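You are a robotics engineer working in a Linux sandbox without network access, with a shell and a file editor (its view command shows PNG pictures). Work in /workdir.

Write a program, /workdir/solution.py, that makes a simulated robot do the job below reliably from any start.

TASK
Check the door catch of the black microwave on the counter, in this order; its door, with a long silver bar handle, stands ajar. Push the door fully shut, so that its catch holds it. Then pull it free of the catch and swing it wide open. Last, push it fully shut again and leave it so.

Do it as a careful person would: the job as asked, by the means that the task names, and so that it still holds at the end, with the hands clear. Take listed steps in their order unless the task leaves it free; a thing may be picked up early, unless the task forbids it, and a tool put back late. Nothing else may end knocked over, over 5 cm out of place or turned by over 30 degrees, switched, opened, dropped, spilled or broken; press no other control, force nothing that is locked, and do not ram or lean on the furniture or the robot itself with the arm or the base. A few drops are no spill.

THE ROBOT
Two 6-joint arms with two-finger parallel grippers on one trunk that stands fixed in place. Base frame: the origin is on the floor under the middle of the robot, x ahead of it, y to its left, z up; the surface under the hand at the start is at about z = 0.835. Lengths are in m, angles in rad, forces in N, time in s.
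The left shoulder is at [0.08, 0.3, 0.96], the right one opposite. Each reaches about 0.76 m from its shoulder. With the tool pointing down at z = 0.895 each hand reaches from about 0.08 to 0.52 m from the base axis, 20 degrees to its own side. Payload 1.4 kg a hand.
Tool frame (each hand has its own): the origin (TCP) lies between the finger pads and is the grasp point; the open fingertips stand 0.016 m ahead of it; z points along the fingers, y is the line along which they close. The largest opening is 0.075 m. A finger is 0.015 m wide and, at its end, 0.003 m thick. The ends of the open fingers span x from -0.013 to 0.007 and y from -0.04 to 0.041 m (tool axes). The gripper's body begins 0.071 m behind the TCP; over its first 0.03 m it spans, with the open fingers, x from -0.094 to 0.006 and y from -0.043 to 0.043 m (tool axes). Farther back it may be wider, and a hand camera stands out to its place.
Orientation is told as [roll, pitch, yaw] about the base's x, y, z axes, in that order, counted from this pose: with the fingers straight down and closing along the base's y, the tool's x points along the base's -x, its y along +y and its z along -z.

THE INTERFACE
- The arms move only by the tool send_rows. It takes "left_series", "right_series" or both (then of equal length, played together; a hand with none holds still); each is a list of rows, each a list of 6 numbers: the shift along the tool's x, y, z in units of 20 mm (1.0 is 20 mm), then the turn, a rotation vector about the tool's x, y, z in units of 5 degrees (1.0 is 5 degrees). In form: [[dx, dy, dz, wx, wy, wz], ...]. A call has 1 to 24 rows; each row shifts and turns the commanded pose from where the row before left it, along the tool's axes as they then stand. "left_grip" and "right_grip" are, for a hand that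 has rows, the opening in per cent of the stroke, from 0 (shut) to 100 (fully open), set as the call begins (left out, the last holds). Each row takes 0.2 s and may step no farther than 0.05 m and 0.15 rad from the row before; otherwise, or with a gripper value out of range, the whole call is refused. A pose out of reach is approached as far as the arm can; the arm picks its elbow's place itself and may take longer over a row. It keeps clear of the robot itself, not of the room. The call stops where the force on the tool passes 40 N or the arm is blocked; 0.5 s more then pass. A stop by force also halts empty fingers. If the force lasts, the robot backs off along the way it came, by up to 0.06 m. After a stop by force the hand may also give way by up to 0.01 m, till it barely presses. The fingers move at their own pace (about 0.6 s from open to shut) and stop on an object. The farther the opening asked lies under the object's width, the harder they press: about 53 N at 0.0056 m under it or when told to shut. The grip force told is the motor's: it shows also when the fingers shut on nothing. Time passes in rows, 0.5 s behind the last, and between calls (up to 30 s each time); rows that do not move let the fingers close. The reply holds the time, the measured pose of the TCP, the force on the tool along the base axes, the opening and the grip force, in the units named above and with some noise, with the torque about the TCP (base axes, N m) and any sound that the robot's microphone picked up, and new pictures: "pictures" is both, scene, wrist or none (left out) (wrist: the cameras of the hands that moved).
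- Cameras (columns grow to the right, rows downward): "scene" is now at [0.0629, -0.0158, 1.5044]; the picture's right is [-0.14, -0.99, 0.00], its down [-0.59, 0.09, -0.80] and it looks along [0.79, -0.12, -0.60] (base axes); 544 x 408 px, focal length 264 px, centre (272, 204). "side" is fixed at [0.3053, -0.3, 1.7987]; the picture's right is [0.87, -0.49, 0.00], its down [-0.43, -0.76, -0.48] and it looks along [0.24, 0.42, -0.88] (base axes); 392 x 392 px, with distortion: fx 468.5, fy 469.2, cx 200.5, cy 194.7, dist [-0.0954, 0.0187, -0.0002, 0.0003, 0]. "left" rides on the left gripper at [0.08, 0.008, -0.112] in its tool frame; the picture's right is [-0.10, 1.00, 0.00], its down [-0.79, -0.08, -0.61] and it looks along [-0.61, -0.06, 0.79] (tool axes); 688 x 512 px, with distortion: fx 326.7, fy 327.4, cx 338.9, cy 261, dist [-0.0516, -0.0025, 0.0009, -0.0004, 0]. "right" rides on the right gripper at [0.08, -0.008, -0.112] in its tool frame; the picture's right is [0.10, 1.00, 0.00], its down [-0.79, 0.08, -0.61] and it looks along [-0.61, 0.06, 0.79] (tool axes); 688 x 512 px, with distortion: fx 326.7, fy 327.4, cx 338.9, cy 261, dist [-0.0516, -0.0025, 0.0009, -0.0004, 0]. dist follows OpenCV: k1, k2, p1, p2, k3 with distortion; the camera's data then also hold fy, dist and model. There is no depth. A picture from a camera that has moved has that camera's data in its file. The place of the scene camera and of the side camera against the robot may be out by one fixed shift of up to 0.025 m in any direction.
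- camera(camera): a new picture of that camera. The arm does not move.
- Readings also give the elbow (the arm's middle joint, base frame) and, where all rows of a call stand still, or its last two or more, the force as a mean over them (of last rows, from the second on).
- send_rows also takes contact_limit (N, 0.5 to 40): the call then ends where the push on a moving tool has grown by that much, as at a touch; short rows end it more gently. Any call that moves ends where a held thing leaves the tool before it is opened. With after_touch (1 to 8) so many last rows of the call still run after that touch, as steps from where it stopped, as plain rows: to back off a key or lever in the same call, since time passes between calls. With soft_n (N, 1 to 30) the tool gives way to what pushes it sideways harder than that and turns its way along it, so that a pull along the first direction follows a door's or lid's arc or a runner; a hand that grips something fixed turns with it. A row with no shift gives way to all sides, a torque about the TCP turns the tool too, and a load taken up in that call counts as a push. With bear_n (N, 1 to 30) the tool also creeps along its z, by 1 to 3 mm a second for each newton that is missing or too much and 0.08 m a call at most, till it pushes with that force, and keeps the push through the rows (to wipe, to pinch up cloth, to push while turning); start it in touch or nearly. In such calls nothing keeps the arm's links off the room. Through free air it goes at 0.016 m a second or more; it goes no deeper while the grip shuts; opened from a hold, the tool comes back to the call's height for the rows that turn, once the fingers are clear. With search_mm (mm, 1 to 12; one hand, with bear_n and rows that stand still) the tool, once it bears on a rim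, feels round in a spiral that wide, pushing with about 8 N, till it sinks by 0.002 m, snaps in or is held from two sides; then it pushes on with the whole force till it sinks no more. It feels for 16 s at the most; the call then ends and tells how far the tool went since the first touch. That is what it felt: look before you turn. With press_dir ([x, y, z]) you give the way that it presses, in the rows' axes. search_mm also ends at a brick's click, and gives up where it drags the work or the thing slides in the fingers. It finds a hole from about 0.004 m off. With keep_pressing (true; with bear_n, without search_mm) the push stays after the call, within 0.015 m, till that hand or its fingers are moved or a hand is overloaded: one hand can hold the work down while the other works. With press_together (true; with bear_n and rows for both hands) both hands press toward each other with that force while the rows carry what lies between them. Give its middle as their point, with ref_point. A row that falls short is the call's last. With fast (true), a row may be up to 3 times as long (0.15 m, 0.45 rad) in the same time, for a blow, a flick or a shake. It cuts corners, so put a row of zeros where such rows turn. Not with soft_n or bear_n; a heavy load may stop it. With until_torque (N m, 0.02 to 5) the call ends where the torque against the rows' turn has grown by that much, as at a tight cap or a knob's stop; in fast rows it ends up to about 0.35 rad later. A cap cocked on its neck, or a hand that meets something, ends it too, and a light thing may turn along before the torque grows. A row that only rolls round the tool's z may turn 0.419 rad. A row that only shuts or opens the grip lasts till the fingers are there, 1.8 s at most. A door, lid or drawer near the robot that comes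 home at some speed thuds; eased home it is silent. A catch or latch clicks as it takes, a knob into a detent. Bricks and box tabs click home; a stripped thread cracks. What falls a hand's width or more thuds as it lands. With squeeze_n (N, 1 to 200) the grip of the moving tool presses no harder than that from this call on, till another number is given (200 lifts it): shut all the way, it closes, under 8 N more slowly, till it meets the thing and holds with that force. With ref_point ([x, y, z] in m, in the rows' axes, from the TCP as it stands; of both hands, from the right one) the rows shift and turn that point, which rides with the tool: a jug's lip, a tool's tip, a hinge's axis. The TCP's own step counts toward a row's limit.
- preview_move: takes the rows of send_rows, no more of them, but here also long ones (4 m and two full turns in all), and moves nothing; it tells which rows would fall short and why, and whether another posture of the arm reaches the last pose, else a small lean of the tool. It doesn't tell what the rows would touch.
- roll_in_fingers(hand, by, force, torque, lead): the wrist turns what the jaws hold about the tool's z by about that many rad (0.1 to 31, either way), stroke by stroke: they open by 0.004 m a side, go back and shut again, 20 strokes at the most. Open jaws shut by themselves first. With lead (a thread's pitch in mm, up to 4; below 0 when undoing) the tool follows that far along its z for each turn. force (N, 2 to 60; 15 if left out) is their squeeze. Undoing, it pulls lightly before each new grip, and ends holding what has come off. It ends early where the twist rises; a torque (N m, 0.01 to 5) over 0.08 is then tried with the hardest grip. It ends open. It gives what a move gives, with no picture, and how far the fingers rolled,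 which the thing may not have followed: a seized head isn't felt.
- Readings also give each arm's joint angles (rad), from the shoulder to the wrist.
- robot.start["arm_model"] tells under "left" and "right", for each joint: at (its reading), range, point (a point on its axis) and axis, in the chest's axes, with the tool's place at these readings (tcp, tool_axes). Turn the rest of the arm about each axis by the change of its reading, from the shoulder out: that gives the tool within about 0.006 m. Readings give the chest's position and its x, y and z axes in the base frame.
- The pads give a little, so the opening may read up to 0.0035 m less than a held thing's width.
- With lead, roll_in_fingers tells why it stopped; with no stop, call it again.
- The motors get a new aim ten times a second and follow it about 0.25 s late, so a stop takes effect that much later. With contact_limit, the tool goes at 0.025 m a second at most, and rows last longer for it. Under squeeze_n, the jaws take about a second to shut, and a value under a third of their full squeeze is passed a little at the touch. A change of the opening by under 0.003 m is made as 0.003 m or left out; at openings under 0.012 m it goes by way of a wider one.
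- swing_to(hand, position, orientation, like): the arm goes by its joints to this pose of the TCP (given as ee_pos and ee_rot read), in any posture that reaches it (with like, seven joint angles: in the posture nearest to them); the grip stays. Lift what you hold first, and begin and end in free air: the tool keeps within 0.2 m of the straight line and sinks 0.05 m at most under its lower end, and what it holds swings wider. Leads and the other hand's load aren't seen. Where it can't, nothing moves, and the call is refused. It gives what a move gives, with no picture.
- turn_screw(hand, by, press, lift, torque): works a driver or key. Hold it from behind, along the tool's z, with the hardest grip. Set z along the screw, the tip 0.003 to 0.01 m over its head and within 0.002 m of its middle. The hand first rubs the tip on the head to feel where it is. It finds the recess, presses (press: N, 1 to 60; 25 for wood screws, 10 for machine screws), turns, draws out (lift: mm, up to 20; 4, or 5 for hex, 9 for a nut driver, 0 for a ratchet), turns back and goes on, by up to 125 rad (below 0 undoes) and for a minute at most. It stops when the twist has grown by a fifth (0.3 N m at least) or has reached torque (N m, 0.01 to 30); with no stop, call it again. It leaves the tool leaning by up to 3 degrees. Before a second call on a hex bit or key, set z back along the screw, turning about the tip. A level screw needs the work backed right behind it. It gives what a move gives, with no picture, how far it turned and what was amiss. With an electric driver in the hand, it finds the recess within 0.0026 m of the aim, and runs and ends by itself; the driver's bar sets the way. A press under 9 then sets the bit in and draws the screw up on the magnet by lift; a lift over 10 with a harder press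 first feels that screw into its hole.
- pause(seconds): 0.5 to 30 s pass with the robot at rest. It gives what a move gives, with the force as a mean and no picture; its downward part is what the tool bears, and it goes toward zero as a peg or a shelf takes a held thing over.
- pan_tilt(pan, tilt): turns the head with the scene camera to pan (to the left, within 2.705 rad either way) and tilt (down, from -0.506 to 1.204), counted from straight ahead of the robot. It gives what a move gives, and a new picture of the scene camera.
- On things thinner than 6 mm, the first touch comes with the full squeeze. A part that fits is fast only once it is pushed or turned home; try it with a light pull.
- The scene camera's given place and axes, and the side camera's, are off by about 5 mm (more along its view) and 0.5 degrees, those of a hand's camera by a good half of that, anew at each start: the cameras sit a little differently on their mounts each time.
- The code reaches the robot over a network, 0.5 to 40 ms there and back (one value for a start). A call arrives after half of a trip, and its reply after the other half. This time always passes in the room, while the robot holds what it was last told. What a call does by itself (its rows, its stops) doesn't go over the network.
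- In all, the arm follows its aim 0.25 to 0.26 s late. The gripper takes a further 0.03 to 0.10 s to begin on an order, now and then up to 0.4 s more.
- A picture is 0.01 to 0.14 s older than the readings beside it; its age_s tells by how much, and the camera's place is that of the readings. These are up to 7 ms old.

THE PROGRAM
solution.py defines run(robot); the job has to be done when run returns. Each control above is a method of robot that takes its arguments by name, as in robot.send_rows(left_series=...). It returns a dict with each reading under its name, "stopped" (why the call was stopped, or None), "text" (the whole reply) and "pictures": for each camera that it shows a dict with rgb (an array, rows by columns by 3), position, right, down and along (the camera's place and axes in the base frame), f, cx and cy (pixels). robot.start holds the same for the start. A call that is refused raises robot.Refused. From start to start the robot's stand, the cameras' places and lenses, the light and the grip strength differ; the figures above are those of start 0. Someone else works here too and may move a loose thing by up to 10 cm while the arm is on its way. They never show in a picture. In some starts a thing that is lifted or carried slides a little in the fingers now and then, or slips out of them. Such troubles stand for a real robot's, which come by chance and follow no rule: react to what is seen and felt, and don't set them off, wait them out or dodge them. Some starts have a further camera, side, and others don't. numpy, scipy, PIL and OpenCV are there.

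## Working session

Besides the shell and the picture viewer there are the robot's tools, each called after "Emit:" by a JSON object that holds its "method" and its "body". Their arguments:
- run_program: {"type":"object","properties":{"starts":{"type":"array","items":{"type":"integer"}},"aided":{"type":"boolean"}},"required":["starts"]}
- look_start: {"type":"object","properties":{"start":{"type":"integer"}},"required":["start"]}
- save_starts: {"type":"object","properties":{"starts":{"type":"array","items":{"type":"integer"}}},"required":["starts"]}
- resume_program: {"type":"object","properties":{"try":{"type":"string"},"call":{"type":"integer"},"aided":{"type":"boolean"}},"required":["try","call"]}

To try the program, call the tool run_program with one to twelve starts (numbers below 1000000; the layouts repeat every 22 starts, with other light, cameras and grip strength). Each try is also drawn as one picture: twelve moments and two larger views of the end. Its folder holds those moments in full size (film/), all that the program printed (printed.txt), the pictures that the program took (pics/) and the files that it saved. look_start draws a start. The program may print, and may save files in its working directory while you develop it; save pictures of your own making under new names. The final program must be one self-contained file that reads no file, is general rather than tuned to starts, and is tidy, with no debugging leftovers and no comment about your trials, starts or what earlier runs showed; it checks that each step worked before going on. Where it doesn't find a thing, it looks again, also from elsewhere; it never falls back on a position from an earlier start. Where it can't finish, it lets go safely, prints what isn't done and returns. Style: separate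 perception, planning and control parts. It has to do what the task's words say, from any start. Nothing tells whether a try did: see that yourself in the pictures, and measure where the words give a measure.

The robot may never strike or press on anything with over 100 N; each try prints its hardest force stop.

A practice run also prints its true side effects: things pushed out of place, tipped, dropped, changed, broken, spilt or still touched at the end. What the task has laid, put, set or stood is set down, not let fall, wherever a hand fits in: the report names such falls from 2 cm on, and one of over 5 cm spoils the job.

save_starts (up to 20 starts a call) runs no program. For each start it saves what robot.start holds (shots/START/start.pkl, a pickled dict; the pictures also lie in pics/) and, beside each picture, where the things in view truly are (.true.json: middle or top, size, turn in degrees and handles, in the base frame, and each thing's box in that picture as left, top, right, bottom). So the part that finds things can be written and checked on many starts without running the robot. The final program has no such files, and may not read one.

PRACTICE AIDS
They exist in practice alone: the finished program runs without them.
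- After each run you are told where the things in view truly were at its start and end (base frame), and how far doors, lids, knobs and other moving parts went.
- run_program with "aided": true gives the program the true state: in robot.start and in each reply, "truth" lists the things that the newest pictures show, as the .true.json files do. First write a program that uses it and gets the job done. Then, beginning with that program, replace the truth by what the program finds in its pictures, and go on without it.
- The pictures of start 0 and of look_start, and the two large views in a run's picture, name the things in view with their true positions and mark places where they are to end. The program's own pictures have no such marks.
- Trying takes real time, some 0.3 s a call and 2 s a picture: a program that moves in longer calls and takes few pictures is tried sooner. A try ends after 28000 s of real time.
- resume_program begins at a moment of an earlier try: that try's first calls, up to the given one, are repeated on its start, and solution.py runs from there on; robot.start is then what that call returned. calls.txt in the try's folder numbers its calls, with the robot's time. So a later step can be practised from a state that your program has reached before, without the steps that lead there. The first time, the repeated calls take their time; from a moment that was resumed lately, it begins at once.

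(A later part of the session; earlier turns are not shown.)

View /workdir/runs/003_start0/film.png

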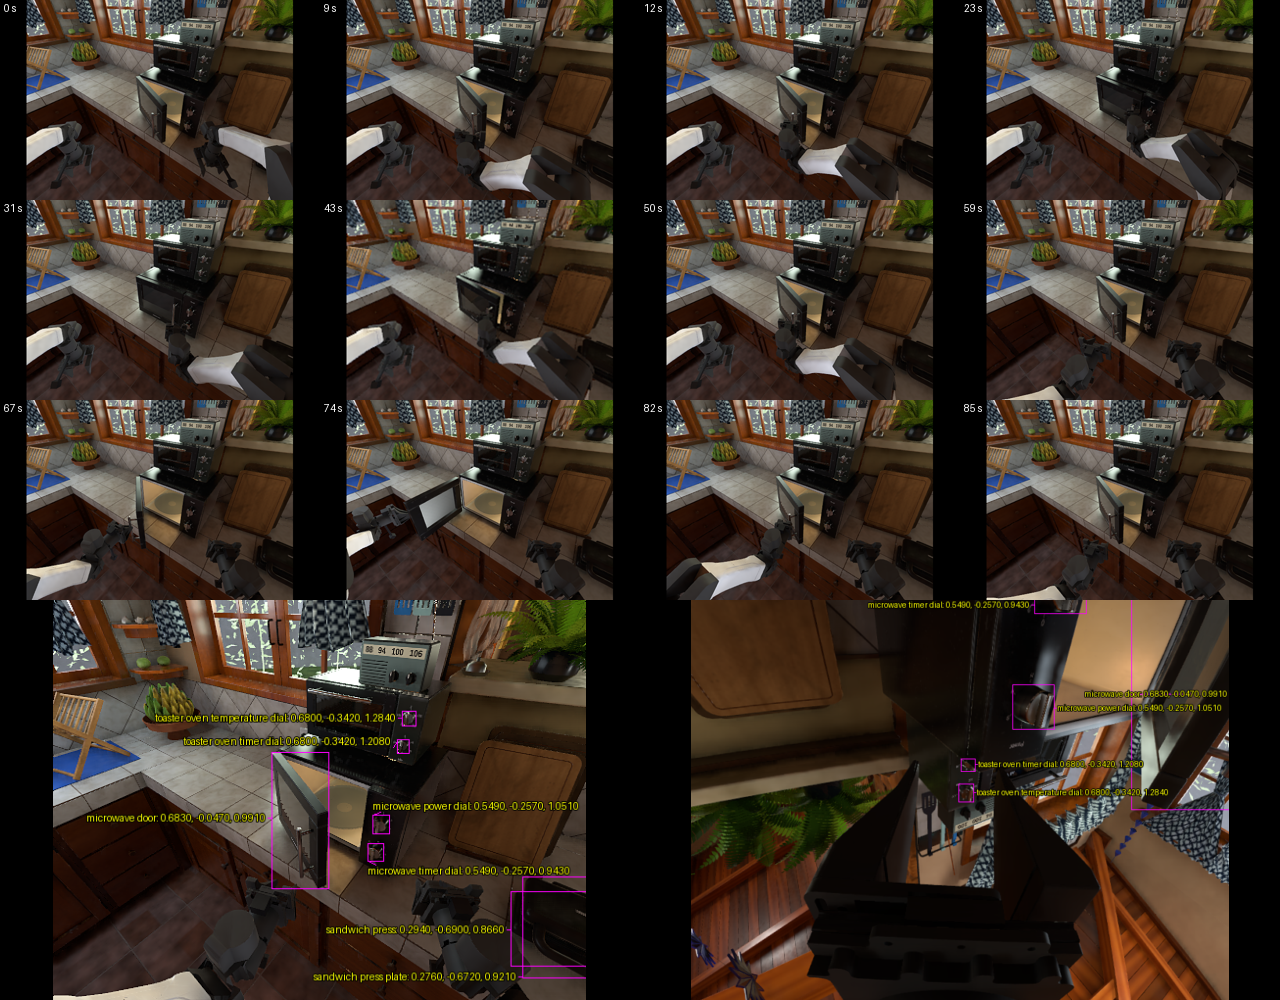

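```bash
cd /workdir; python3 -c "
import pickle,numpy as np,cv2
L=pickle.load(open('runs/003_start0/log.pkl','rb'))
for i,(t,r) in enumerate(L):
    if r.get('pictures'): print(i,t,list(r['pictures']),end='; ')
print(); print({k:v for k,v in L[17][1].items() if not k.startswith(('left','right','truth','text'))})
ims=[]
for n in ['004_right','006_right','021_right','040_left']:
    im=cv2.imread(f'runs/003_start0/pics/{n}.png')[::-1,::-1]
    ims.append((255*(im/255.)**0.6).astype(np.uint8))
cv2.imwrite('pics/z.png',np.vstack([np.hstack(ims[:2]),np.hstack(ims[2:])]))
"
```

```text
0 start ['scene', 'right', 'left', 'side']; 4 pre ['scene', 'right']; 6 pre2 ['scene', 'right']; 7 at ['scene', 'right']; 8 grip ['scene', 'right']; 12 shut3 ['scene']; 14 shut0 ['scene']; 19 open ['scene', 'right']; 20 back ['scene', 'right']; 32 open ['scene', 'right']; 33 back ['scene', 'right']; 36 pre ['scene', 'left']; 37 at ['scene', 'left']; 39 swing50 ['scene', 'left']; 40 swing70 ['scene', 'left']; 41 swing84 ['scene', 'left']; 42 swing94 ['scene', 'left']; 43 swingback ['scene', 'left']; 45 back ['scene', 'left']; 
{'stopped': None, 'time': 26.1, 'chest position': [-0.0006, -0.0001, 0.96], 'chest axes': [[1.0, 0.0, 0.0005], [0.0, 1.0, 0.0], [-0.0005, 0.0, 1.0]], 'head pan, tilt': [-0.143, 0.639], 'heard': 'click', 'pictures': {}}
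```

View /workdir/pics/z.png

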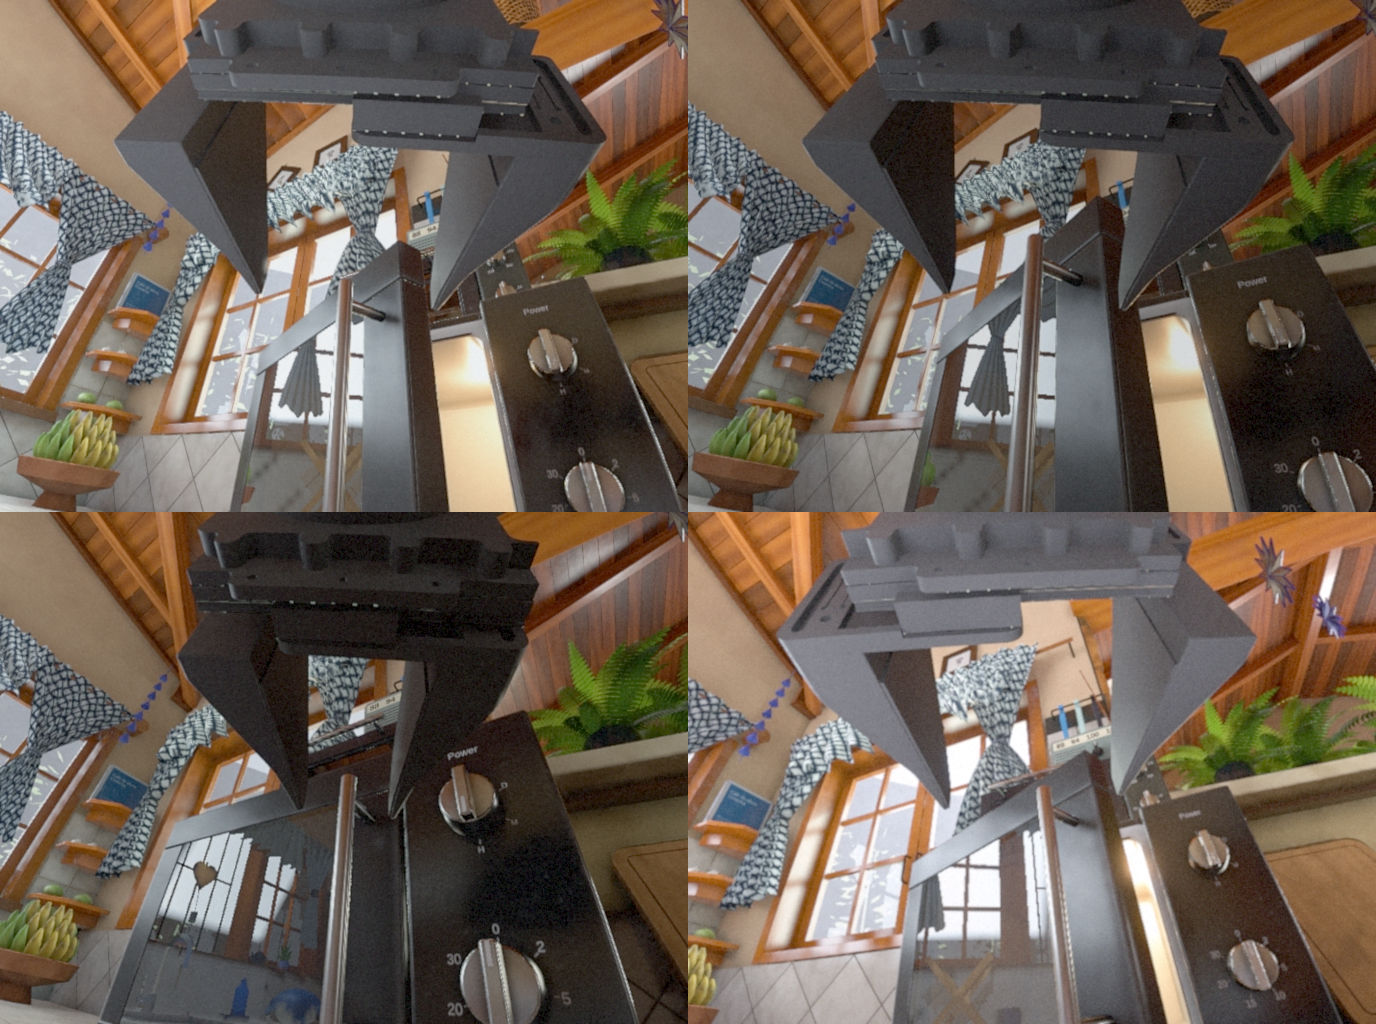

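```bash
cd /workdir; cat > dev/meas.py <<'E'
import pickle,json,numpy as np
from scipy.optimize import least_squares
from scipy.spatial.transform import Rotation as Rot
np.set_printoptions(precision=4,suppress=True,linewidth=200)
def rz(a): return Rot.from_euler('z',a,degrees=True).as_matrix()
def proj(c,P,d):
    A=np.array([c['right'],c['down'],c['along']])@Rot.from_rotvec(d[3:]).as_matrix().T
    X=(P-np.array(c['position'])-d[:3])@A.T; x=X[:2]/X[2]
    if 'dist' in c:
        r=x@x; x=x*(1+c['dist'][0]*r+c['dist'][1]*r*r)
    return np.array([c['f']*x[0]+c['cx'],c.get('fy',c['f'])*x[1]+c['cy']])
names=dict(a0=0,W=.344,f=0,b=.028,z0=.02,z1=.29,h0=.076,h1=.236,pa=.346,pb=.46,pf=0)
def pts(m):
    return dict(fth=(1,m['a0'],m['f'],m['z1']),bth=(1,m['a0'],m['b'],m['z1']),ftf=(1,m['W'],m['f'],m['z1']),btf=(1,m['W'],m['b'],m['z1']),fbf=(1,m['W'],m['f'],m['z0']),bbf=(1,m['W'],m['b'],m['z0']),fbh=(1,m['a0'],m['f'],m['z0']),
      ht=(1,.317,-.0383,m['h1']),hb=(1,.317,-.0383,0.312-m['h1']),ptl=(0,m['pa'],m['pf'],m['z1']),pbl=(0,m['pa'],m['pf'],m['z0']),pbr=(0,m['pb'],m['pf'],m['z0']),ptr=(0,m['pb'],m['pf'],m['z1']),d1=(0,.4016,-.018,.216),d2=(0,.4016,-.018,.108))
V=[]
def scene(i,off,o,lab):
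    s=pickle.load(open(f'shots/{i}/start.pkl','rb')); t=json.load(open(f'shots/{i}/pics/000_scene.true.json'))['things'][0]
    V.append((s['pictures']['scene'],t['pivot'],25,{k:(np.array(v)-o)/4+off for k,v in lab.items()}))
scene(0,(205,125),(0,0),dict(fth=(75,125),bth=(105,118),ftf=(293,367),btf=(326,354),fbf=(282,666),bbf=(313,652),fbh=(104,395),ht=(210,425),hb=(215,622),ptl=(468,280),pbl=(427,561),pbr=(555,627),ptr=(632,332)))
scene(4,(235,15),(700,0),dict(fth=(765,122),bth=(795,114),ftf=(1025,385),btf=(1058,370),fbf=(972,695),bbf=(1001,682),fbh=(782,450),ht=(934,450),hb=(918,652),ptl=(1205,292),pbl=(1108,607),ptr=(1378,358)))
scene(8,(250,40),(0,740),dict(fth=(76,850),bth=(106,843),ftf=(299,1133),btf=(335,1120),fbf=(239,1420),bbf=(268,1407),fbh=(78,1152),ht=(204,1186),hb=(186,1375),pbl=(385,1340),pbr=(517,1410),ptr=(668,1122)))
L=pickle.load(open('runs/003_start0/log.pkl','rb'))
def wrist(i,h,o,th,lab): V.append((L[i][1]['pictures'][h],[.843,.017],th,{k:np.array([688,512])-(np.array(v)-o) for k,v in lab.items()}))
wrist(4,'right',(0,0),25,dict(ftf=(398,240),btf=(420,252),ht=(346,280),fth=(261,352),ptl=(480,299),ptr=(581,277),d1=(549,354),d2=(596,490)))
wrist(6,'right',(688,0),25,dict(ftf=(1097,194),btf=(1122,208),ht=(1034,236),fth=(940,338),ptl=(1187,272),ptr=(1304,247),d1=(1273,323),d2=(1338,485)))
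wrist(20,'right',(0,512),0,dict(ht=(349,776),fth=(175,822),ptr=(527,711),d1=(468,794),d2=(498,980)))
wrist(36,'left',(688,512),24.8,dict(ht=(1043,788),fth=(918,856),ftf=(1088,752),ptl=(1141,806),ptr=(1224,785),d1=(1211,850),d2=(1255,964)))
def res(x):
    m=dict(zip(names,x)); P=pts(m); out=[]
    for j,(c,piv,th,lab) in enumerate(V):
        d=x[len(names)+6*j:][:6]
        for k,uv in lab.items():
            p=np.array(P[k][1:]); w=np.r_[piv[:2],.835]+rz(-135-th*P[k][0])@p
            out+=list((proj(c,w,d)-uv)*(2 if j<3 else 0.7))
        out+=list(d[:3]/0.02)+list(d[3:]/(0.009 if j<3 else .06))
    out+=list((x[:len(names)]-list(names.values()))/0.05)
    return out
r=least_squares(res,np.r_[list(names.values()),np.zeros(6*len(V))],loss='soft_l1')
print(dict(zip(names,r.x.round(4).tolist())),np.std(r.fun))
D=r.x[len(names):].reshape(-1,6); print(np.c_[D[:,:3]*1000,np.degrees(D[:,3:])].round(1))
def back(j,uv,axis,val,door=0):
    c,piv,th,_=V[j]; d=D[j]; A=np.array([c['right'],c['down'],c['along']])@Rot.from_rotvec(d[3:]).as_matrix().T
    ray=np.array([(uv[0]-c['cx'])/c['f'],(uv[1]-c['cy'])/c['f'],1])@A; R=rz(-135-th*door)
    o=R.T@(np.array(c['position'])+d[:3]-np.r_[piv[:2],.835]); ray=R.T@ray
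    return o+ray*(val-o[axis])/ray[axis]
m=dict(zip(names,r.x))
z=lambda v:np.array(v)/4+(205,125)
for n,v,ax,val,dr in [('bodyTLF',(105,108),2,m['z1'],0),('bodyTLB',(228,45),2,m['z1'],0),('bodyTR',(695,235),2,m['z1'],0),('cavRB',(433,513),1,m['b'],0),('cavB',(325,460),1,m['b'],0),('cavT',(145,160),1,m['b'],0),('cavT',(455,277),1,m['b'],0),('frameT',(470,260),1,m['b'],0),('frameB',(428,528),1,m['b'],0),('winTL',(98,197),1,m['f'],1),('winTR',(245,385),1,m['f'],1),('winBL',(117,372),1,m['f'],1),('winBR',(245,565),1,m['f'],1)]:
    print(n,back(0,z(v),ax,val,dr))
E
python3 dev/meas.py; python3 -c "
import numpy as np,cv2
ims=[]
for n in ['013','015','021','046']:
    im=cv2.imread(f'runs/003_start0/pics/{n}_scene.png')
    c=im[125:300,205:380] if n!='046' else im[125:300,105:280]
    c=(255*(c/255.)**0.6).astype(np.uint8)
    ims.append(cv2.resize(c,None,fx=4,fy=4,interpolation=cv2.INTER_CUBIC))
cv2.imwrite('pics/z.png',np.vstack([np.hstack(ims[:2]),np.hstack(ims[2:])]))
"
```

```text
{'a0': 0.0007, 'W': 0.3413, 'f': 0.0018, 'b': 0.0269, 'z0': 0.0167, 'z1': 0.2944, 'h0': 0.076, 'h1': 0.2476, 'pa': 0.3476, 'pb': 0.4543, 'pf': 0.0022} 1.0531771777907228
[[  7.2   0.2   2.7  -0.3   0.   -0.7]
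 [  7.1   1.6  10.2  -0.2   0.1   0. ]
 [ 13.3 -10.    9.1   0.5   0.2   0.2]
 [ -2.7   7.2   3.1   2.5  -2.   -1.9]
 [ -2.9   9.2   7.4   3.   -1.5  -1.9]
 [  3.6   1.9  -2.    0.5  -3.2  -2. ]
 [ -5.2  -1.6   3.2  -0.6   1.4  -0.6]]
bodyTLF [-0.0014  0.0393  0.2944]
bodyTLB [-0.0017  0.2029  0.2944]
bodyTR [0.4488 0.1327 0.2944]
cavRB [0.3359 0.0269 0.0445]
cavB [0.2327 0.0269 0.0432]
cavT [0.0506 0.0269 0.2689]
cavT [0.3276 0.0269 0.2691]
frameT [0.3365 0.0269 0.2864]
frameB [0.3334 0.0269 0.0254]
winTL [0.0399 0.0018 0.25  ]
winTR [0.2867 0.0018 0.2402]
winBL [0.0421 0.0018 0.0728]
winBR [0.2839 0.0018 0.0661]
```

View /workdir/pics/z.png

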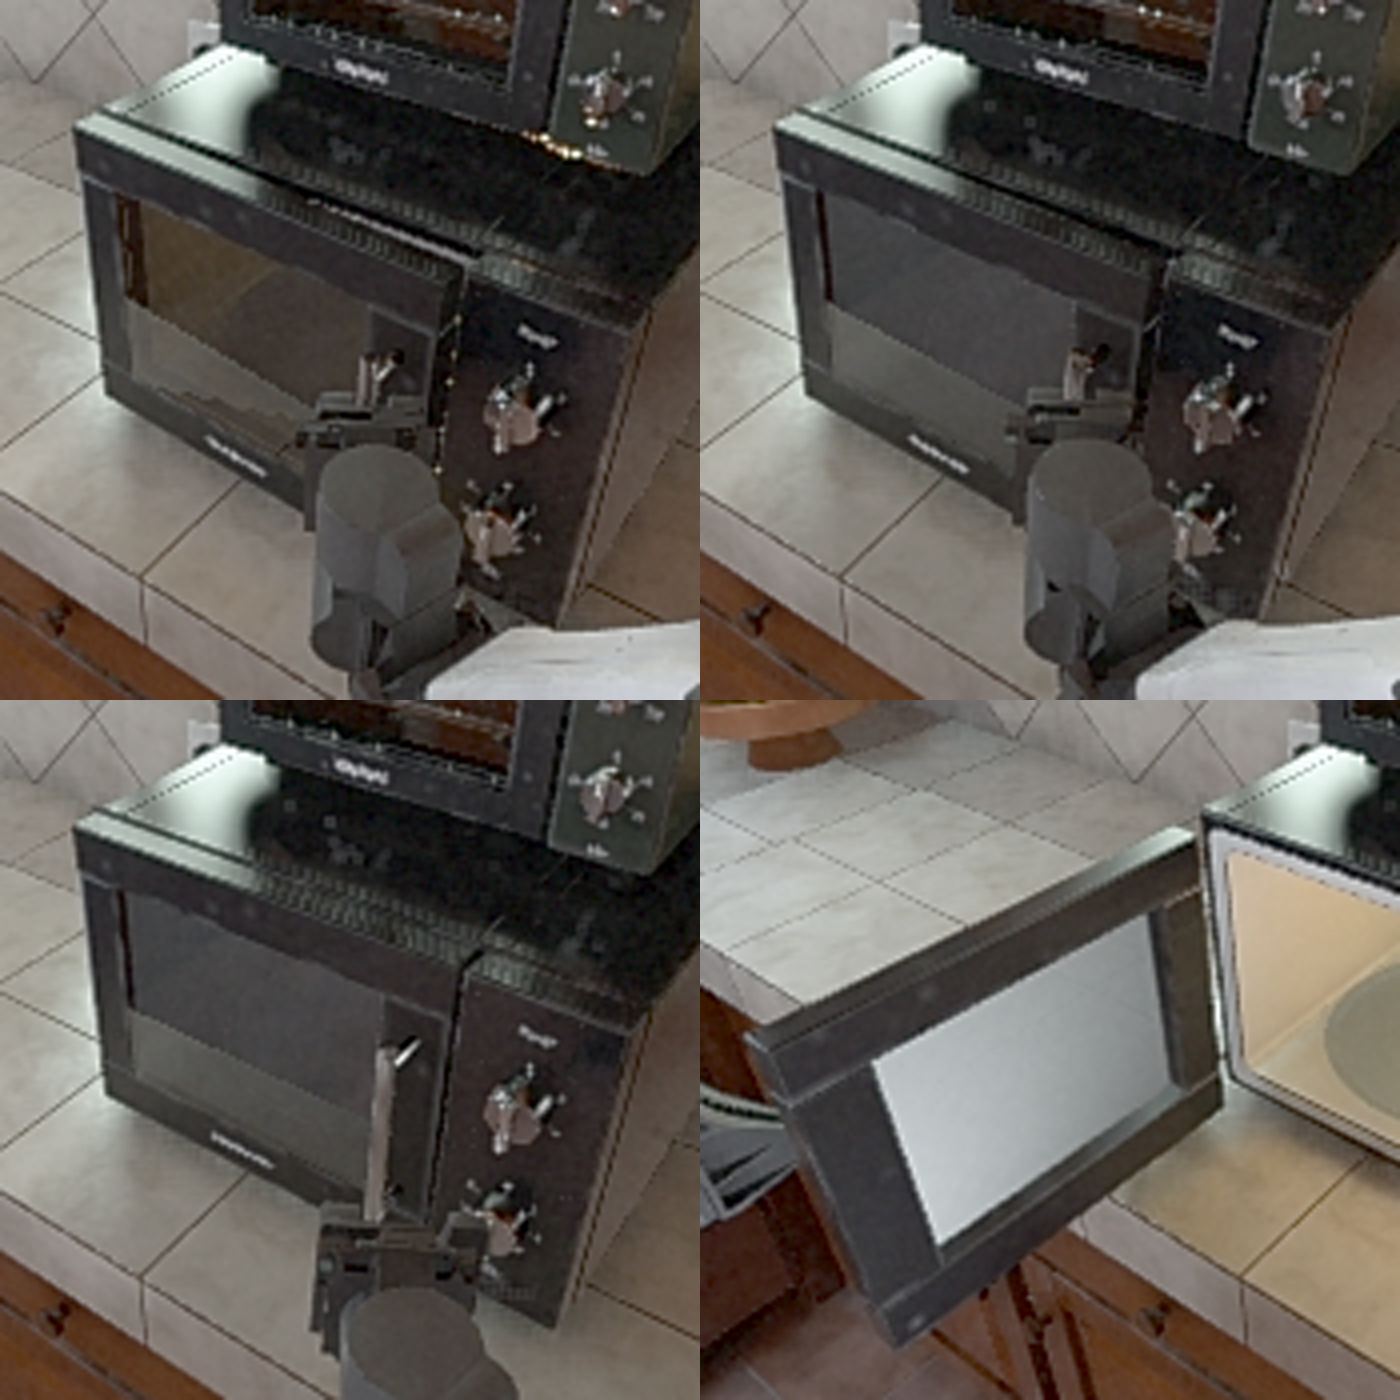

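```bash
cd /workdir; cat > dev/p_model.py <<'E'
"""Check a microwave's door catch: push the door shut, pull it wide open, push it shut again.

Perception fits an edge model of the oven to the head and wrist pictures. Planning chooses a hand
for the catch and a hand for the wide swing, and how each holds the bar along the door's arc.
Control carries the bar along that arc and checks every step by grip, sound and sight.
"""
import cv2
import numpy as np
from scipy.spatial.transform import Rotation

DEG = np.pi / 180
COUNTER_Z = 0.835


class StepFailed(Exception):
    """A step did not have the effect that it was meant to have."""


# ==================================================================================================
# The oven's shape
# ==================================================================================================
# Oven axes: the origin is at the foot of the hinge, x runs along the shut door to its free edge,
# y into the oven and z up. The door's parts are given as they lie when it is shut.
# An oven's state is the vector [x, y, z, yaw, tilt about x, tilt about y, door angle].
YAW, ANGLE = 3, 6
PLACE, TURN, TILT = slice(0, 3), slice(3, 6), slice(4, 6)

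BOTTOM, TOP = 0.017, 0.294
DOOR = np.array([[0.0, 0.001, BOTTOM], [0.342, 0.027, TOP]])
PANEL = np.array([[0.347, 0.002, BOTTOM], [0.454, 0.030, TOP]])
BODY = np.array([[0.0, 0.030, BOTTOM], [0.454, 0.350, TOP]])
WINDOW = np.array([[0.040, 0.001, 0.068], [0.285, 0.001, 0.245]])
CAVITY = np.array([[0.020, 0.030, 0.044], [0.333, 0.030, 0.269]])
BAR_MIDDLE = np.array([0.317, -0.038, 0.156])
BAR_LENGTH, BAR_RADIUS = 0.182, 0.006


def outline(box, side=0):
    """The four edges of a box's front (side 0) or back (side 1): bottom, right, top, left."""
    (x0, _, z0), (x1, _, z1) = box
    y = box[side][1]
    corners = [(x0, y, z0), (x1, y, z0), (x1, y, z1), (x0, y, z1)]
    return list(zip(corners, corners[1:] + corners[:1]))


def model_edges():
    """The oven's straight edges: their ends, whether they turn with the door, and their radius."""
    half = np.array([0, 0, BAR_LENGTH / 2])
    bar = [(BAR_MIDDLE - half, BAR_MIDDLE), (BAR_MIDDLE, BAR_MIDDLE + half)]
    door = outline(DOOR) + outline(DOOR, 1) + outline(WINDOW)
    roof = [((x, BODY[0, 1], TOP), (x, BODY[1, 1] / 2, TOP)) for x in BODY[:, 0]]
    fixed = outline(PANEL) + outline(CAVITY) + roof
    ends = np.array(bar + bar + door + fixed)
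    radius = np.zeros(len(ends))
    radius[:4] = BAR_RADIUS * np.array([1, 1, -1, -1])
    return ends, np.arange(len(ends)) < len(ends) - len(fixed), radius


EDGE_ENDS, EDGE_ON_DOOR, EDGE_RADIUS = model_edges()
EDGE_ON_BAR = EDGE_RADIUS != 0


def oven_axes(oven, of_door):
    """The axes of the body or of the door in the base frame, for one state or many."""
    turn = np.array(oven[..., TURN])
    turn[..., 0] -= oven[..., ANGLE] * of_door
    return Rotation.from_euler("zxy", turn).as_matrix()


def with_door_at(oven, angle):
    return np.append(oven[:ANGLE], angle)


def bar_middle(oven):
    return oven[PLACE] + oven_axes(oven, True) @ BAR_MIDDLE


E
cat > dev/p_see.py <<'E'
# ==================================================================================================
# Perception
# ==================================================================================================
class View:
    """The straight lines of one picture, and how well states of the oven agree with them."""

    DIRECTIONS = 18
    CHANCE_SUPPORT = 0.2

    def __init__(self, picture, shortest_line, tolerance):
        self.tolerance = tolerance
        self.position = np.array(picture["position"], float)
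        self.axes = np.array([picture["right"], picture["down"], picture["along"]], float)
        self.focal = np.array([picture["f"], picture.get("fy", picture["f"])], float)
        self.centre = np.array([picture["cx"], picture["cy"]], float)
        grey = self._straightened_grey(picture)
        self.size = np.array(grey.shape[::-1])
        found = cv2.createLineSegmentDetector(cv2.LSD_REFINE_STD, 0.8, 0.7, 1.2).detect(grey)[0]
        lines = np.zeros((0, 2, 2)) if found is None else found.reshape(-1, 2, 2).astype(float)
        lengths = np.linalg.norm(lines[:, 1] - lines[:, 0], axis=1)
        self.lines, self.lengths = lines[lengths > shortest_line], lengths[lengths > shortest_line]
        self.middles = self.lines.mean(axis=1)
        self.tangents = (self.lines[:, 1] - self.lines[:, 0]) / self.lengths[:, None]
        self.normals = self.tangents[:, ::-1] * [-1, 1]

    def _straightened_grey(self, picture):
        """The picture without lens distortion, with its dark tones lifted."""
        grey = np.asarray(picture["rgb"], np.float32).mean(axis=2)
        if picture.get("dist") is not None:
            lens = np.diag([*self.focal, 1.0])
            lens[:2, 2] = self.centre
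            grey = cv2.undistort(grey, lens, np.array(picture["dist"], float))
        white = max(np.percentile(grey, 99.5), 1.0)
        return (255 * np.clip(grey / white, 0, 1) ** 0.55).astype(np.uint8)

    def _project(self, ovens, samples):
        """Points along the edges, in camera axes and in pixels, and each edge's normal there."""
        ends = np.empty((len(ovens),) + EDGE_ENDS.shape)
        for of_door in (False, True):
            part = EDGE_ON_DOOR == of_door
            axes = self.axes @ oven_axes(ovens, of_door)
            ends[:, part] = np.einsum("kij,enj->keni", axes, EDGE_ENDS[part], optimize=True)
        ends += ((ovens[:, PLACE] - self.position) @ self.axes.T)[:, None, None]
        across = np.cross(ends[:, :, 0], ends[:, :, 1])
        across /= np.linalg.norm(across, axis=-1, keepdims=True)
        ends += (across * EDGE_RADIUS[:, None])[:, :, None]
        share = ((np.arange(samples) + 0.5) / samples)[:, None]
        points = ends[:, :, :1] * (1 - share) + ends[:, :, 1:] * share
        pixels = points[..., :2] / np.maximum(points[..., 2:], 1e-3) * self.focal + self.centre
        normals = across[..., :2] / np.linalg.norm(across[..., :2], axis=-1, keepdims=True)
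        return points, pixels, normals

    def _in_frame(self, pixels):
        return ((pixels >= 0) & (pixels <= self.size - 1)).all(axis=-1)

    def _hidden(self, oven, points):
        """Which points (in camera axes) lie behind a part of the oven."""
        hidden = np.zeros(points.shape[:-1], bool)
        for box, of_door in ((DOOR, True), (PANEL, False), (BODY, False)):
            axes = oven_axes(oven, of_door)
            eye = (self.position - oven[PLACE]) @ axes
            rays = points @ self.axes @ axes + 1e-12
            low, high = (box[0] + 0.001 - eye) / rays, (box[1] - 0.001 - eye) / rays
            entry, leave = np.minimum(low, high).max(axis=-1), np.maximum(low, high).min(axis=-1)
            hidden |= (entry < leave) & (entry < 1)
        return hidden

    def _distance_maps(self):
        """For each direction, every pixel's distance to the nearest line that runs that way."""
        maps = []
        for angle in np.arange(self.DIRECTIONS) * np.pi / self.DIRECTIONS:
            alike = np.abs(self.normals @ [np.cos(angle), np.sin(angle)]) > np.cos(10 * DEG)
            canvas = np.full(self.size[::-1], 255, np.uint8)
            cv2.polylines(canvas, list(np.rint(self.lines[alike]).astype(np.int32)), False, 0)
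            maps.append(np.minimum(cv2.distanceTransform(canvas, cv2.DIST_L2, 3), 1000))
        return np.array(maps)

    def _rough_scores(self, ovens):
        maps, scores = self._distance_maps(), []
        for batch in np.array_split(ovens, len(ovens) // 2000 + 1):
            _, pixels, normals = self._project(batch, 4)
            direction = np.arctan2(normals[..., 1], normals[..., 0]) * self.DIRECTIONS / np.pi
            direction = np.rint(direction).astype(int) % self.DIRECTIONS
            cell = np.rint(np.clip(pixels, 0, self.size - 1)).astype(int)
            distance = maps[direction[..., None], cell[..., 1], cell[..., 0]]
            support = np.exp(-0.5 * (distance / (4 * self.tolerance)) ** 2)
            scores.append(((support - self.CHANCE_SUPPORT) * self._in_frame(pixels)).sum(axis=(1, 2)))
        return np.concatenate(scores)

    def _match(self, oven, points, pixels, normals, tolerance):
        """For each edge point: its nearest line, that line's support, and whether it is in sight."""
        edge, line = np.nonzero(np.abs(normals @ self.normals.T) > np.cos(8 * DEG))
        offset = pixels[edge] - self.middles[line, None]
        across = np.einsum("psi,pi->ps", offset, self.normals[line])
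        along = np.einsum("psi,pi->ps", offset, self.tangents[line])
        beyond = np.maximum(np.abs(along) - self.lengths[line, None] / 2, 0)
        distance = np.full(pixels.shape[:2] + (len(self.lines),), 1000.0)
        distance[edge, :, line] = np.hypot(across, beyond)
        in_sight = self._in_frame(pixels) & ~self._hidden(oven, points)
        support = np.exp(-0.5 * (distance.min(axis=-1) / tolerance) ** 2) * in_sight
        return distance.argmin(axis=-1), support, in_sight

    def _refine(self, guess, spread):
        """Draw the model's edges onto the nearest lines; spread says how free each number is."""
        oven, probe = guess.copy(), 1e-3
        for tolerance in self.tolerance * np.array([5, 4, 3, 2.5, 2, 1.5, 1.2, 1, 1, 1]):
            points, pixels, normals = self._project(np.vstack([oven, oven + probe * np.diag(spread)]), 12)
            line, support, in_sight = self._match(oven, points[0], pixels[0], normals[0], tolerance)
            errors = ((pixels - self.middles[line]) * self.normals[line]).sum(axis=-1)
            errors = (errors * np.sqrt(support) / (2 * tolerance)).reshape(len(pixels), -1)
            slopes = (errors[1:] - errors[0]) / probe
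            gradient = slopes @ errors[0] + (oven - guess) / spread
            oven -= spread * np.linalg.solve(slopes @ slopes.T + np.eye(len(oven)), gradient)
        return Fit(oven, support, in_sight)

    def best_fit(self, guesses, spread, refined):
        """Refine the most promising guesses and give the fit that the lines bear out best."""
        if len(self.lines) == 0:
            nothing = np.zeros((len(EDGE_ENDS), 1))
            return Fit(guesses[0], nothing, nothing)
        best = np.argsort(-self._rough_scores(guesses))[:refined]
        fits = [self._refine(guess, np.array(spread)) for guess in guesses[best]]
        return max(fits, key=lambda fit: fit.support.sum() - self.CHANCE_SUPPORT * fit.in_sight.sum())


class Fit:
    """A state of the oven, with the support that each edge point has in the picture."""

    def __init__(self, oven, support, in_sight):
        self.oven, self.support, self.in_sight = oven, support, in_sight

    def share(self, edges=slice(None)):
        """How much of these edges was found; at least a third of them has to be in sight."""
        in_sight = self.in_sight[edges]
        return self.support[edges].sum() / max(in_sight.sum(), in_sight.size / 3)


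def find_oven(picture):
    """Search the counter within the arms' reach for an oven that faces the camera."""
    view = View(picture, shortest_line=9, tolerance=1.0)
    grid = np.meshgrid(np.arange(0.1, 1.15, 0.02), np.arange(-0.9, 1.0, 0.02), COUNTER_Z,
                       np.arange(-180, 180, 7.5) * DEG, 0, 0, np.arange(8, 60, 8) * DEG)
    ovens = np.stack(grid, axis=-1).reshape(-1, 7)
    along = np.column_stack([np.cos(ovens[:, YAW]), np.sin(ovens[:, YAW])])
    catch = ovens[:, :2] + DOOR[1, 0] * along - view.position[:2]
    distance = np.linalg.norm(catch, axis=1)
    facing = (catch[:, 1] * along[:, 0] - catch[:, 0] * along[:, 1]) / distance
    ovens = ovens[(distance > 0.3) & (distance < 0.95) & (facing > 0.4)]
    return view.best_fit(ovens, [0.05, 0.05, 0.02, 0.2, 0.6 * DEG, 0.6 * DEG, 0.2], refined=60)


def door_angle(picture, oven):
    view = View(picture, shortest_line=9, tolerance=1.0)
    ovens = np.array([with_door_at(oven, angle) for angle in np.arange(0, 115) * DEG])
    return view.best_fit(ovens, [1e-5] * 6 + [0.1], refined=len(ovens))


def sight_bar(picture, oven, tcp):
    view = View(picture, shortest_line=18, tolerance=1.8)
    random = np.random.default_rng(0)
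    count = 40000
    slips = Rotation.from_rotvec(random.normal(0, 3 * DEG, (count, 3)))
    ovens = np.tile(oven, (count, 1))
    ovens[:, PLACE] = tcp + slips.apply(oven[PLACE] - tcp + random.normal(0, 0.016, (count, 3)))
    ovens[:, TURN] = (slips * Rotation.from_euler("zxy", oven[TURN])).as_euler("zxy")
    return view.best_fit(ovens, [0.03] * 3 + [4 * DEG] * 3 + [1 * DEG], refined=60)


E
cat > dev/util.py <<'E'
import pickle,json,time,sys,glob
exec(open('dev/p_model.py').read()+open('dev/p_see.py').read())
np.set_printoptions(precision=1,suppress=True,linewidth=200)
def draw(pic,oven,short=9,tol=1.,crop=None,scale=1):
    v=View(pic,short,tol); g=v._straightened_grey(pic)
    im=cv2.cvtColor(cv2.resize(g,None,fx=scale,fy=scale,interpolation=cv2.INTER_CUBIC),cv2.COLOR_GRAY2BGR)
    S=lambda p:tuple(np.rint((np.array(p)+.5)*scale-.5).astype(int).tolist())
    for a,b in v.lines: cv2.line(im,S(a),S(b),(255,160,0),1)
    P,px,n=v._project(oven[None],12); l,s,vis=v._match(oven,P[0],px[0],n[0],tol)
    for p,w in zip(px[0][vis],s[vis]): cv2.circle(im,S(p),2,(0,int(255*w),int(255*(1-w))),-1)
    if crop:
        c=np.array(S(px[0][vis].mean(0))); im=cv2.getRectSubPix(im,(crop,crop),(float(c[0])+.5,float(c[1])+.5))
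    return im
def true_oven(d): return np.array([*d['pivot'][:2],.835,-135*DEG,0,0,d['now']*DEG])
U=np.array([1000]*3+[1/DEG]*4)
E
cat > dev/t1.py <<'E'
exec(open('dev/util.py').read())
ims=[];out={}
for i in map(int,sys.argv[1:]):
    s=pickle.load(open(f'shots/{i}/start.pkl','rb')); d=[t for t in json.load(open(f'shots/{i}/pics/000_scene.true.json'))['things'] if t['name']=='microwave door'][0]
    t=time.time(); f=find_oven(s['pictures']['scene']); T=true_oven(d)
    print(i,(f.oven-T)*U,'bar',(bar_middle(f.oven)-bar_middle(T))*1000,'%.2f %.2f %.2f'%(f.share(),f.share(EDGE_ON_DOOR),f.share(EDGE_ON_BAR)),'%.1fs'%(time.time()-t),flush=True)
    ims.append(draw(s['pictures']['scene'],f.oven,crop=700,scale=4)); out[i]=f.oven
pickle.dump(out,open('dev/fits.pkl','wb'))
cv2.imwrite('pics/z.png',np.vstack([np.hstack(ims[:2]),np.hstack(ims[2:4])]))
E
python3 dev/t1.py $(seq 0 39)
```

```text
0 [-6.  12.8  3.   0.4  0.1 -0.2 -0.2] bar [-5.8  9.3  1.7] 0.59 0.58 0.31 6.2s
1 [-12.5  -9.9  -7.    0.4  -0.2   0.1   0.6] bar [-12.6  -8.5  -6.4] 0.47 0.48 0.13 5.8s
2 [  9.9 -10.8  -1.8  -0.7  -0.1   0.1  -0.1] bar [ 9.6 -7.6 -1.1] 0.58 0.55 0.29 5.9s
3 [ 2.4 -1.5  1.  -0.8  0.2  0.2 -0.5] bar [ 2.7 -0.9  1.9] 0.66 0.67 0.58 5.9s
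4 [-6.9  2.5 -6.1 -0.3  0.3  0.3  0.5] bar [-6.9  5.6 -4.7] 0.53 0.50 0.25 5.7s
5 [ 1.8 11.6 -8.1 -0.9  0.6  0.2 -0.5] bar [ 1.8 12.7 -7.6] 0.54 0.55 0.32 5.8s
6 [ 8.6  2.6  2.2  0.   0.1 -0.2  0.2] bar [7.8 3.6 1.1] 0.53 0.46 0.00 5.6s
7 [-16.3   7.4  -3.2  -0.8  -0.    0.   -0.8] bar [-16.4   7.7  -3.1] 0.54 0.49 0.21 5.6s
8 [-14.4   6.1  -2.4  -0.3   0.    0.3  -0. ] bar [-14.    7.7  -0.9] 0.55 0.52 0.14 5.6s
9 [-12.    6.3  -6.6  -0.2  -0.    0.    0.1] bar [-12.3   8.   -6.4] 0.54 0.52 0.13 5.4s
10 [ 7.3  0.1  1.9  0.8 -0.2 -0.2  1.1] bar [6.4 2.  0.9] 0.48 0.47 0.13 5.6s
11 [-12.1  13.2 -10.2  -0.2   0.3   0.3   0. ] bar [-11.5  13.5  -8.8] 0.54 0.56 0.25 5.5s
12 [-6.3 -3.9 -3.5 -0.9  0.2  0.2 -0.5] bar [-6.3 -2.4 -2.8] 0.55 0.55 0.41 5.5s
13 [-5.9  4.9  3.7 -0.9  0.4  0.4 -0.5] bar [-5.2  6.   5.6] 0.50 0.45 0.00 5.6s
14 [-11.3   7.8  -6.3   0.8  -0.3  -0.    0.7] bar [-11.1   7.7  -6. ] 0.50 0.46 0.23 5.5s
15 [ 0.2 -8.   1.1  0.6  0.  -0.2  0.5] bar [-0.2 -8.2  0.2] 0.59 0.62 0.49 5.6s
16 [ 1.3 -0.2  1.7 -0.8 -0.  -0.3 -0.7] bar [0.3 0.6 0.3] 0.60 0.59 0.51 5.7s
17 [-6.4 10.4 -2.1  0.4  0.3 -0.1 -0. ] bar [-6.3  7.5 -3.2] 0.59 0.60 0.45 5.6s
18 [ 6.7  6.8  2.3 -1.   0.3 -0.2 -1.1] bar [6.3 5.7 0.9] 0.54 0.58 0.44 5.7s
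19 [-1.2  6.1  1.9  0.   0.3 -0.  -0. ] bar [-1.3  5.   1.4] 0.59 0.60 0.55 5.8s
20 [ 6.3 -0.9  1.8 -1.4 -0.1 -0.5 -0.9] bar [ 4.3  1.9 -0.9] 0.64 0.67 0.60 5.8s
21 [-4.9  2.4  7.3  0.2  0.1 -0.1  0.6] bar [-5.7  4.4  6.6] 0.49 0.45 0.00 5.8s
22 [-16.4  -2.5  -8.6   0.6  -0.2   0.3   0.4] bar [-15.2  -2.8  -6.5] 0.60 0.62 0.42 6.1s
23 [ 3.3  0.6  0.3 -1.  -0.1 -0.  -1.1] bar [3.3 0.1 0.2] 0.56 0.53 0.35 6.0s
24 [ 3.2  8.2 -7.4  1.1 -0.   0.4  0.5] bar [ 5.1  4.7 -5.5] 0.62 0.67 0.61 5.8s
25 [-4.9  9.1 -4.1 -0.8 -0.  -0.1 -1. ] bar [-4.8  8.2 -4.4] 0.61 0.56 0.24 6.0s
26 [ -5.8 -13.6  -2.6  -1.7  -0.3  -0.4  -1.2] bar [ -7.5 -10.1  -4.5] 0.50 0.47 0.27 5.8s
27 [ -0.7 -10.1   3.9  -1.    0.   -0.2   0.2] bar [-2.6 -3.3  3. ] 0.55 0.54 0.33 5.9s
28 [-9.2  1.3 -2.6  0.7  0.2 -0.1  0.6] bar [-9.1 -0.1 -3.1] 0.51 0.47 0.00 5.8s
29 [  1.7   0.5 -14.8  -0.1   0.2   0.4   0.1] bar [  2.4   1.3 -13. ] 0.48 0.41 0.00 5.9s
30 [ 9.2 -6.9 -8.3 -0.3  0.3 -0.1 -0. ] bar [ 8.5 -6.4 -9.5] 0.56 0.54 0.37 6.0s
31 [-7.5 -0.9 -2.6  0.1  0.5  0.   0. ] bar [-7.4 -2.3 -3. ] 0.60 0.62 0.47 6.1s
32 [ 1.1 15.6 -7.7  0.   0.1  0.2  0.1] bar [ 1.5 15.7 -6.7] 0.50 0.46 0.16 6.0s
33 [-10.2   4.5 -11.3  -0.7   0.1   0.6  -0.3] bar [-9.   6.3 -8. ] 0.59 0.61 0.23 6.1s
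34 [-13.8  15.9  11.6  -2.1   0.2  -0.1  -1.2] bar [-15.1  20.4  10.9] 0.58 0.54 0.24 5.7s
35 [-14.8  -2.2  -2.9  -0.1   0.4   0.2  -0.1] bar [-14.2  -3.4  -2.4] 0.52 0.48 0.20 6.0s
36 [-6.9  4.2 -1.2  0.   0.2  0.1  0.2] bar [-7.   4.9 -1.1] 0.49 0.44 0.14 5.9s
37 [-4.3 -1.   3.2 -1.1  0.4 -0.3 -1. ] bar [-5.2 -1.6  1.2] 0.56 0.55 0.48 5.7s
38 [-13.8   7.2  -6.1   0.4   0.1   0.3   0.3] bar [-13.    6.5  -4.6] 0.63 0.68 0.64 5.2s
39 [ 0.7 -1.1 -7.1  0.4  0.2  0.   0.3] bar [ 0.8 -2.2 -7.3] 0.46 0.49 0.36 5.5s
```

View /workdir/pics/z.png

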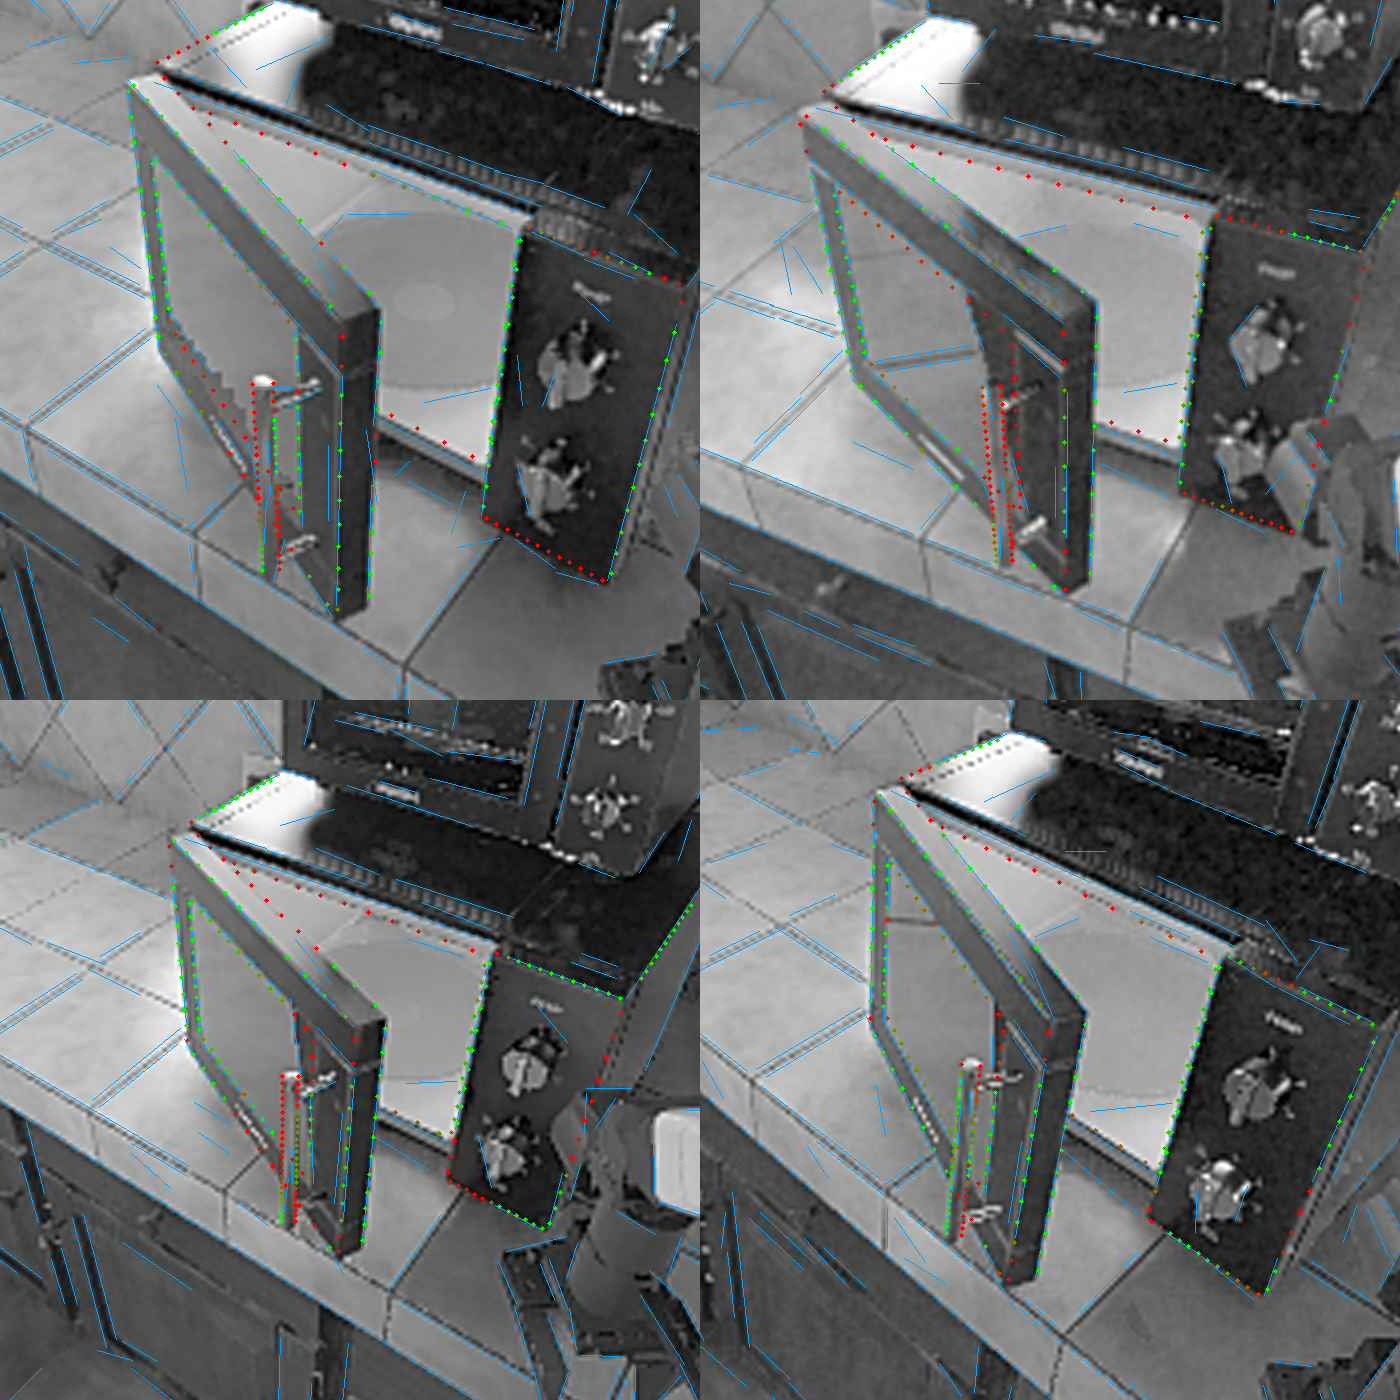

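```bash
cd /workdir; cat > dev/t2.py <<'E'
exec(open('dev/util.py').read())
L=pickle.load(open('runs/003_start0/log.pkl','rb'))
oven=pickle.load(open('dev/fits.pkl','rb'))[0]
ims=[]
for i,(tag,r) in enumerate(L):
    if not r.get('pictures'): continue
    d=[t for t in r['truth'] if t['name']=='microwave door'][0]
    t=time.time(); f=door_angle(r['pictures']['scene'],oven)
    print(i,tag,d['now'],'%.1f'%(f.oven[6]/DEG),'%.2f'%f.share(EDGE_ON_DOOR),'%.1fs'%(time.time()-t))
    if tag in('pre','pre2','back'):
        h=[k for k in r['pictures'] if k!='scene'][0]; tcp=np.array(r[h+'_ee_pos'])
        t=time.time(); g=sight_bar(r['pictures'][h],f.oven,tcp)
        E=oven_axes(f.oven,True)@oven_axes(g.oven,True).T
        bar=tcp+E@(bar_middle(g.oven)-tcp)
        print('    wrist',(g.oven-f.oven)*U,'raw',(bar_middle(g.oven)-d['handles'][0])*1000,'corr',(bar-d['handles'][0])*1000,'%.2f %.2f'%(g.share(),g.share(EDGE_ON_BAR)),'%.1fs'%(time.time()-t))
        ims.append(draw(r['pictures'][h],g.oven,18,1.8)[::-1,::-1])
cv2.imwrite('pics/z.png',np.vstack([np.hstack(ims[j:j+2]) for j in (0,2,4)]))
E
python3 dev/t2.py
```

```text
0 start 25.0 24.8 0.58 1.6s
4 pre 25.0 24.8 0.56 1.6s
    wrist [ 10.5  -8.9 -14.4   1.9  -2.4   0.3   1.1] raw [ 6.7  3.1 -7.9] corr [ 6.5  2.6 -8.1] 0.56 0.61 1.3s
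6 pre2 25.0 24.8 0.52 1.6s
    wrist [  6.3 -11.2 -16.8   1.5  -1.7   2.1   0.9] raw [ 7.3 -0.1 -1.7] corr [ 7.8 -0.2  0.2] 0.53 0.62 1.3s
7 at 24.7 24.6 0.48 1.6s
8 grip 24.8 24.7 0.47 1.7s
12 shut3 3.2 4.0 0.31 1.6s
14 shut0 2.0 42.0 0.34 1.7s
19 open 0.0 42.0 0.33 1.7s
20 back 0.0 0.6 0.62 1.6s
    wrist [  7.8 -11.  -16.9   1.9  -2.7  -0.5   0.2] raw [ 5.3  1.9 -7.9] corr [ 4.5 -0.3 -9.7] 0.68 0.91 1.3s
32 open 24.8 24.8 0.50 1.6s
33 back 24.8 24.6 0.59 1.6s
    wrist [  4.8  -4.4 -12.6   1.5  -0.5   2.9   0.5] raw [9.  1.1 5. ] corr [ 8.3 -0.9 10. ] 0.55 0.72 1.3s
36 pre 24.8 24.6 0.54 1.6s
    wrist [ 6.2 -3.  -3.1  1.1 -0.   0.1  0.7] raw [ 1.6  4.4 -1. ] corr [ 1.2  3.7 -0.9] 0.57 0.66 1.3s
37 at 24.8 24.7 0.52 1.5s
39 swing50 45.4 45.1 0.58 1.5s
40 swing70 64.6 64.1 0.32 1.5s
41 swing84 80.9 79.5 0.47 1.5s
42 swing94 91.9 90.4 0.43 1.6s
43 swingback 27.8 27.6 0.51 1.5s
45 back 27.8 27.6 0.60 1.5s
    wrist [ 5.  -1.2  5.2  1.4  0.8  0.3  1. ] raw [0.1 3.1 7.4] corr [-0.1  2.4  8.5] 0.58 0.72 1.3s
```

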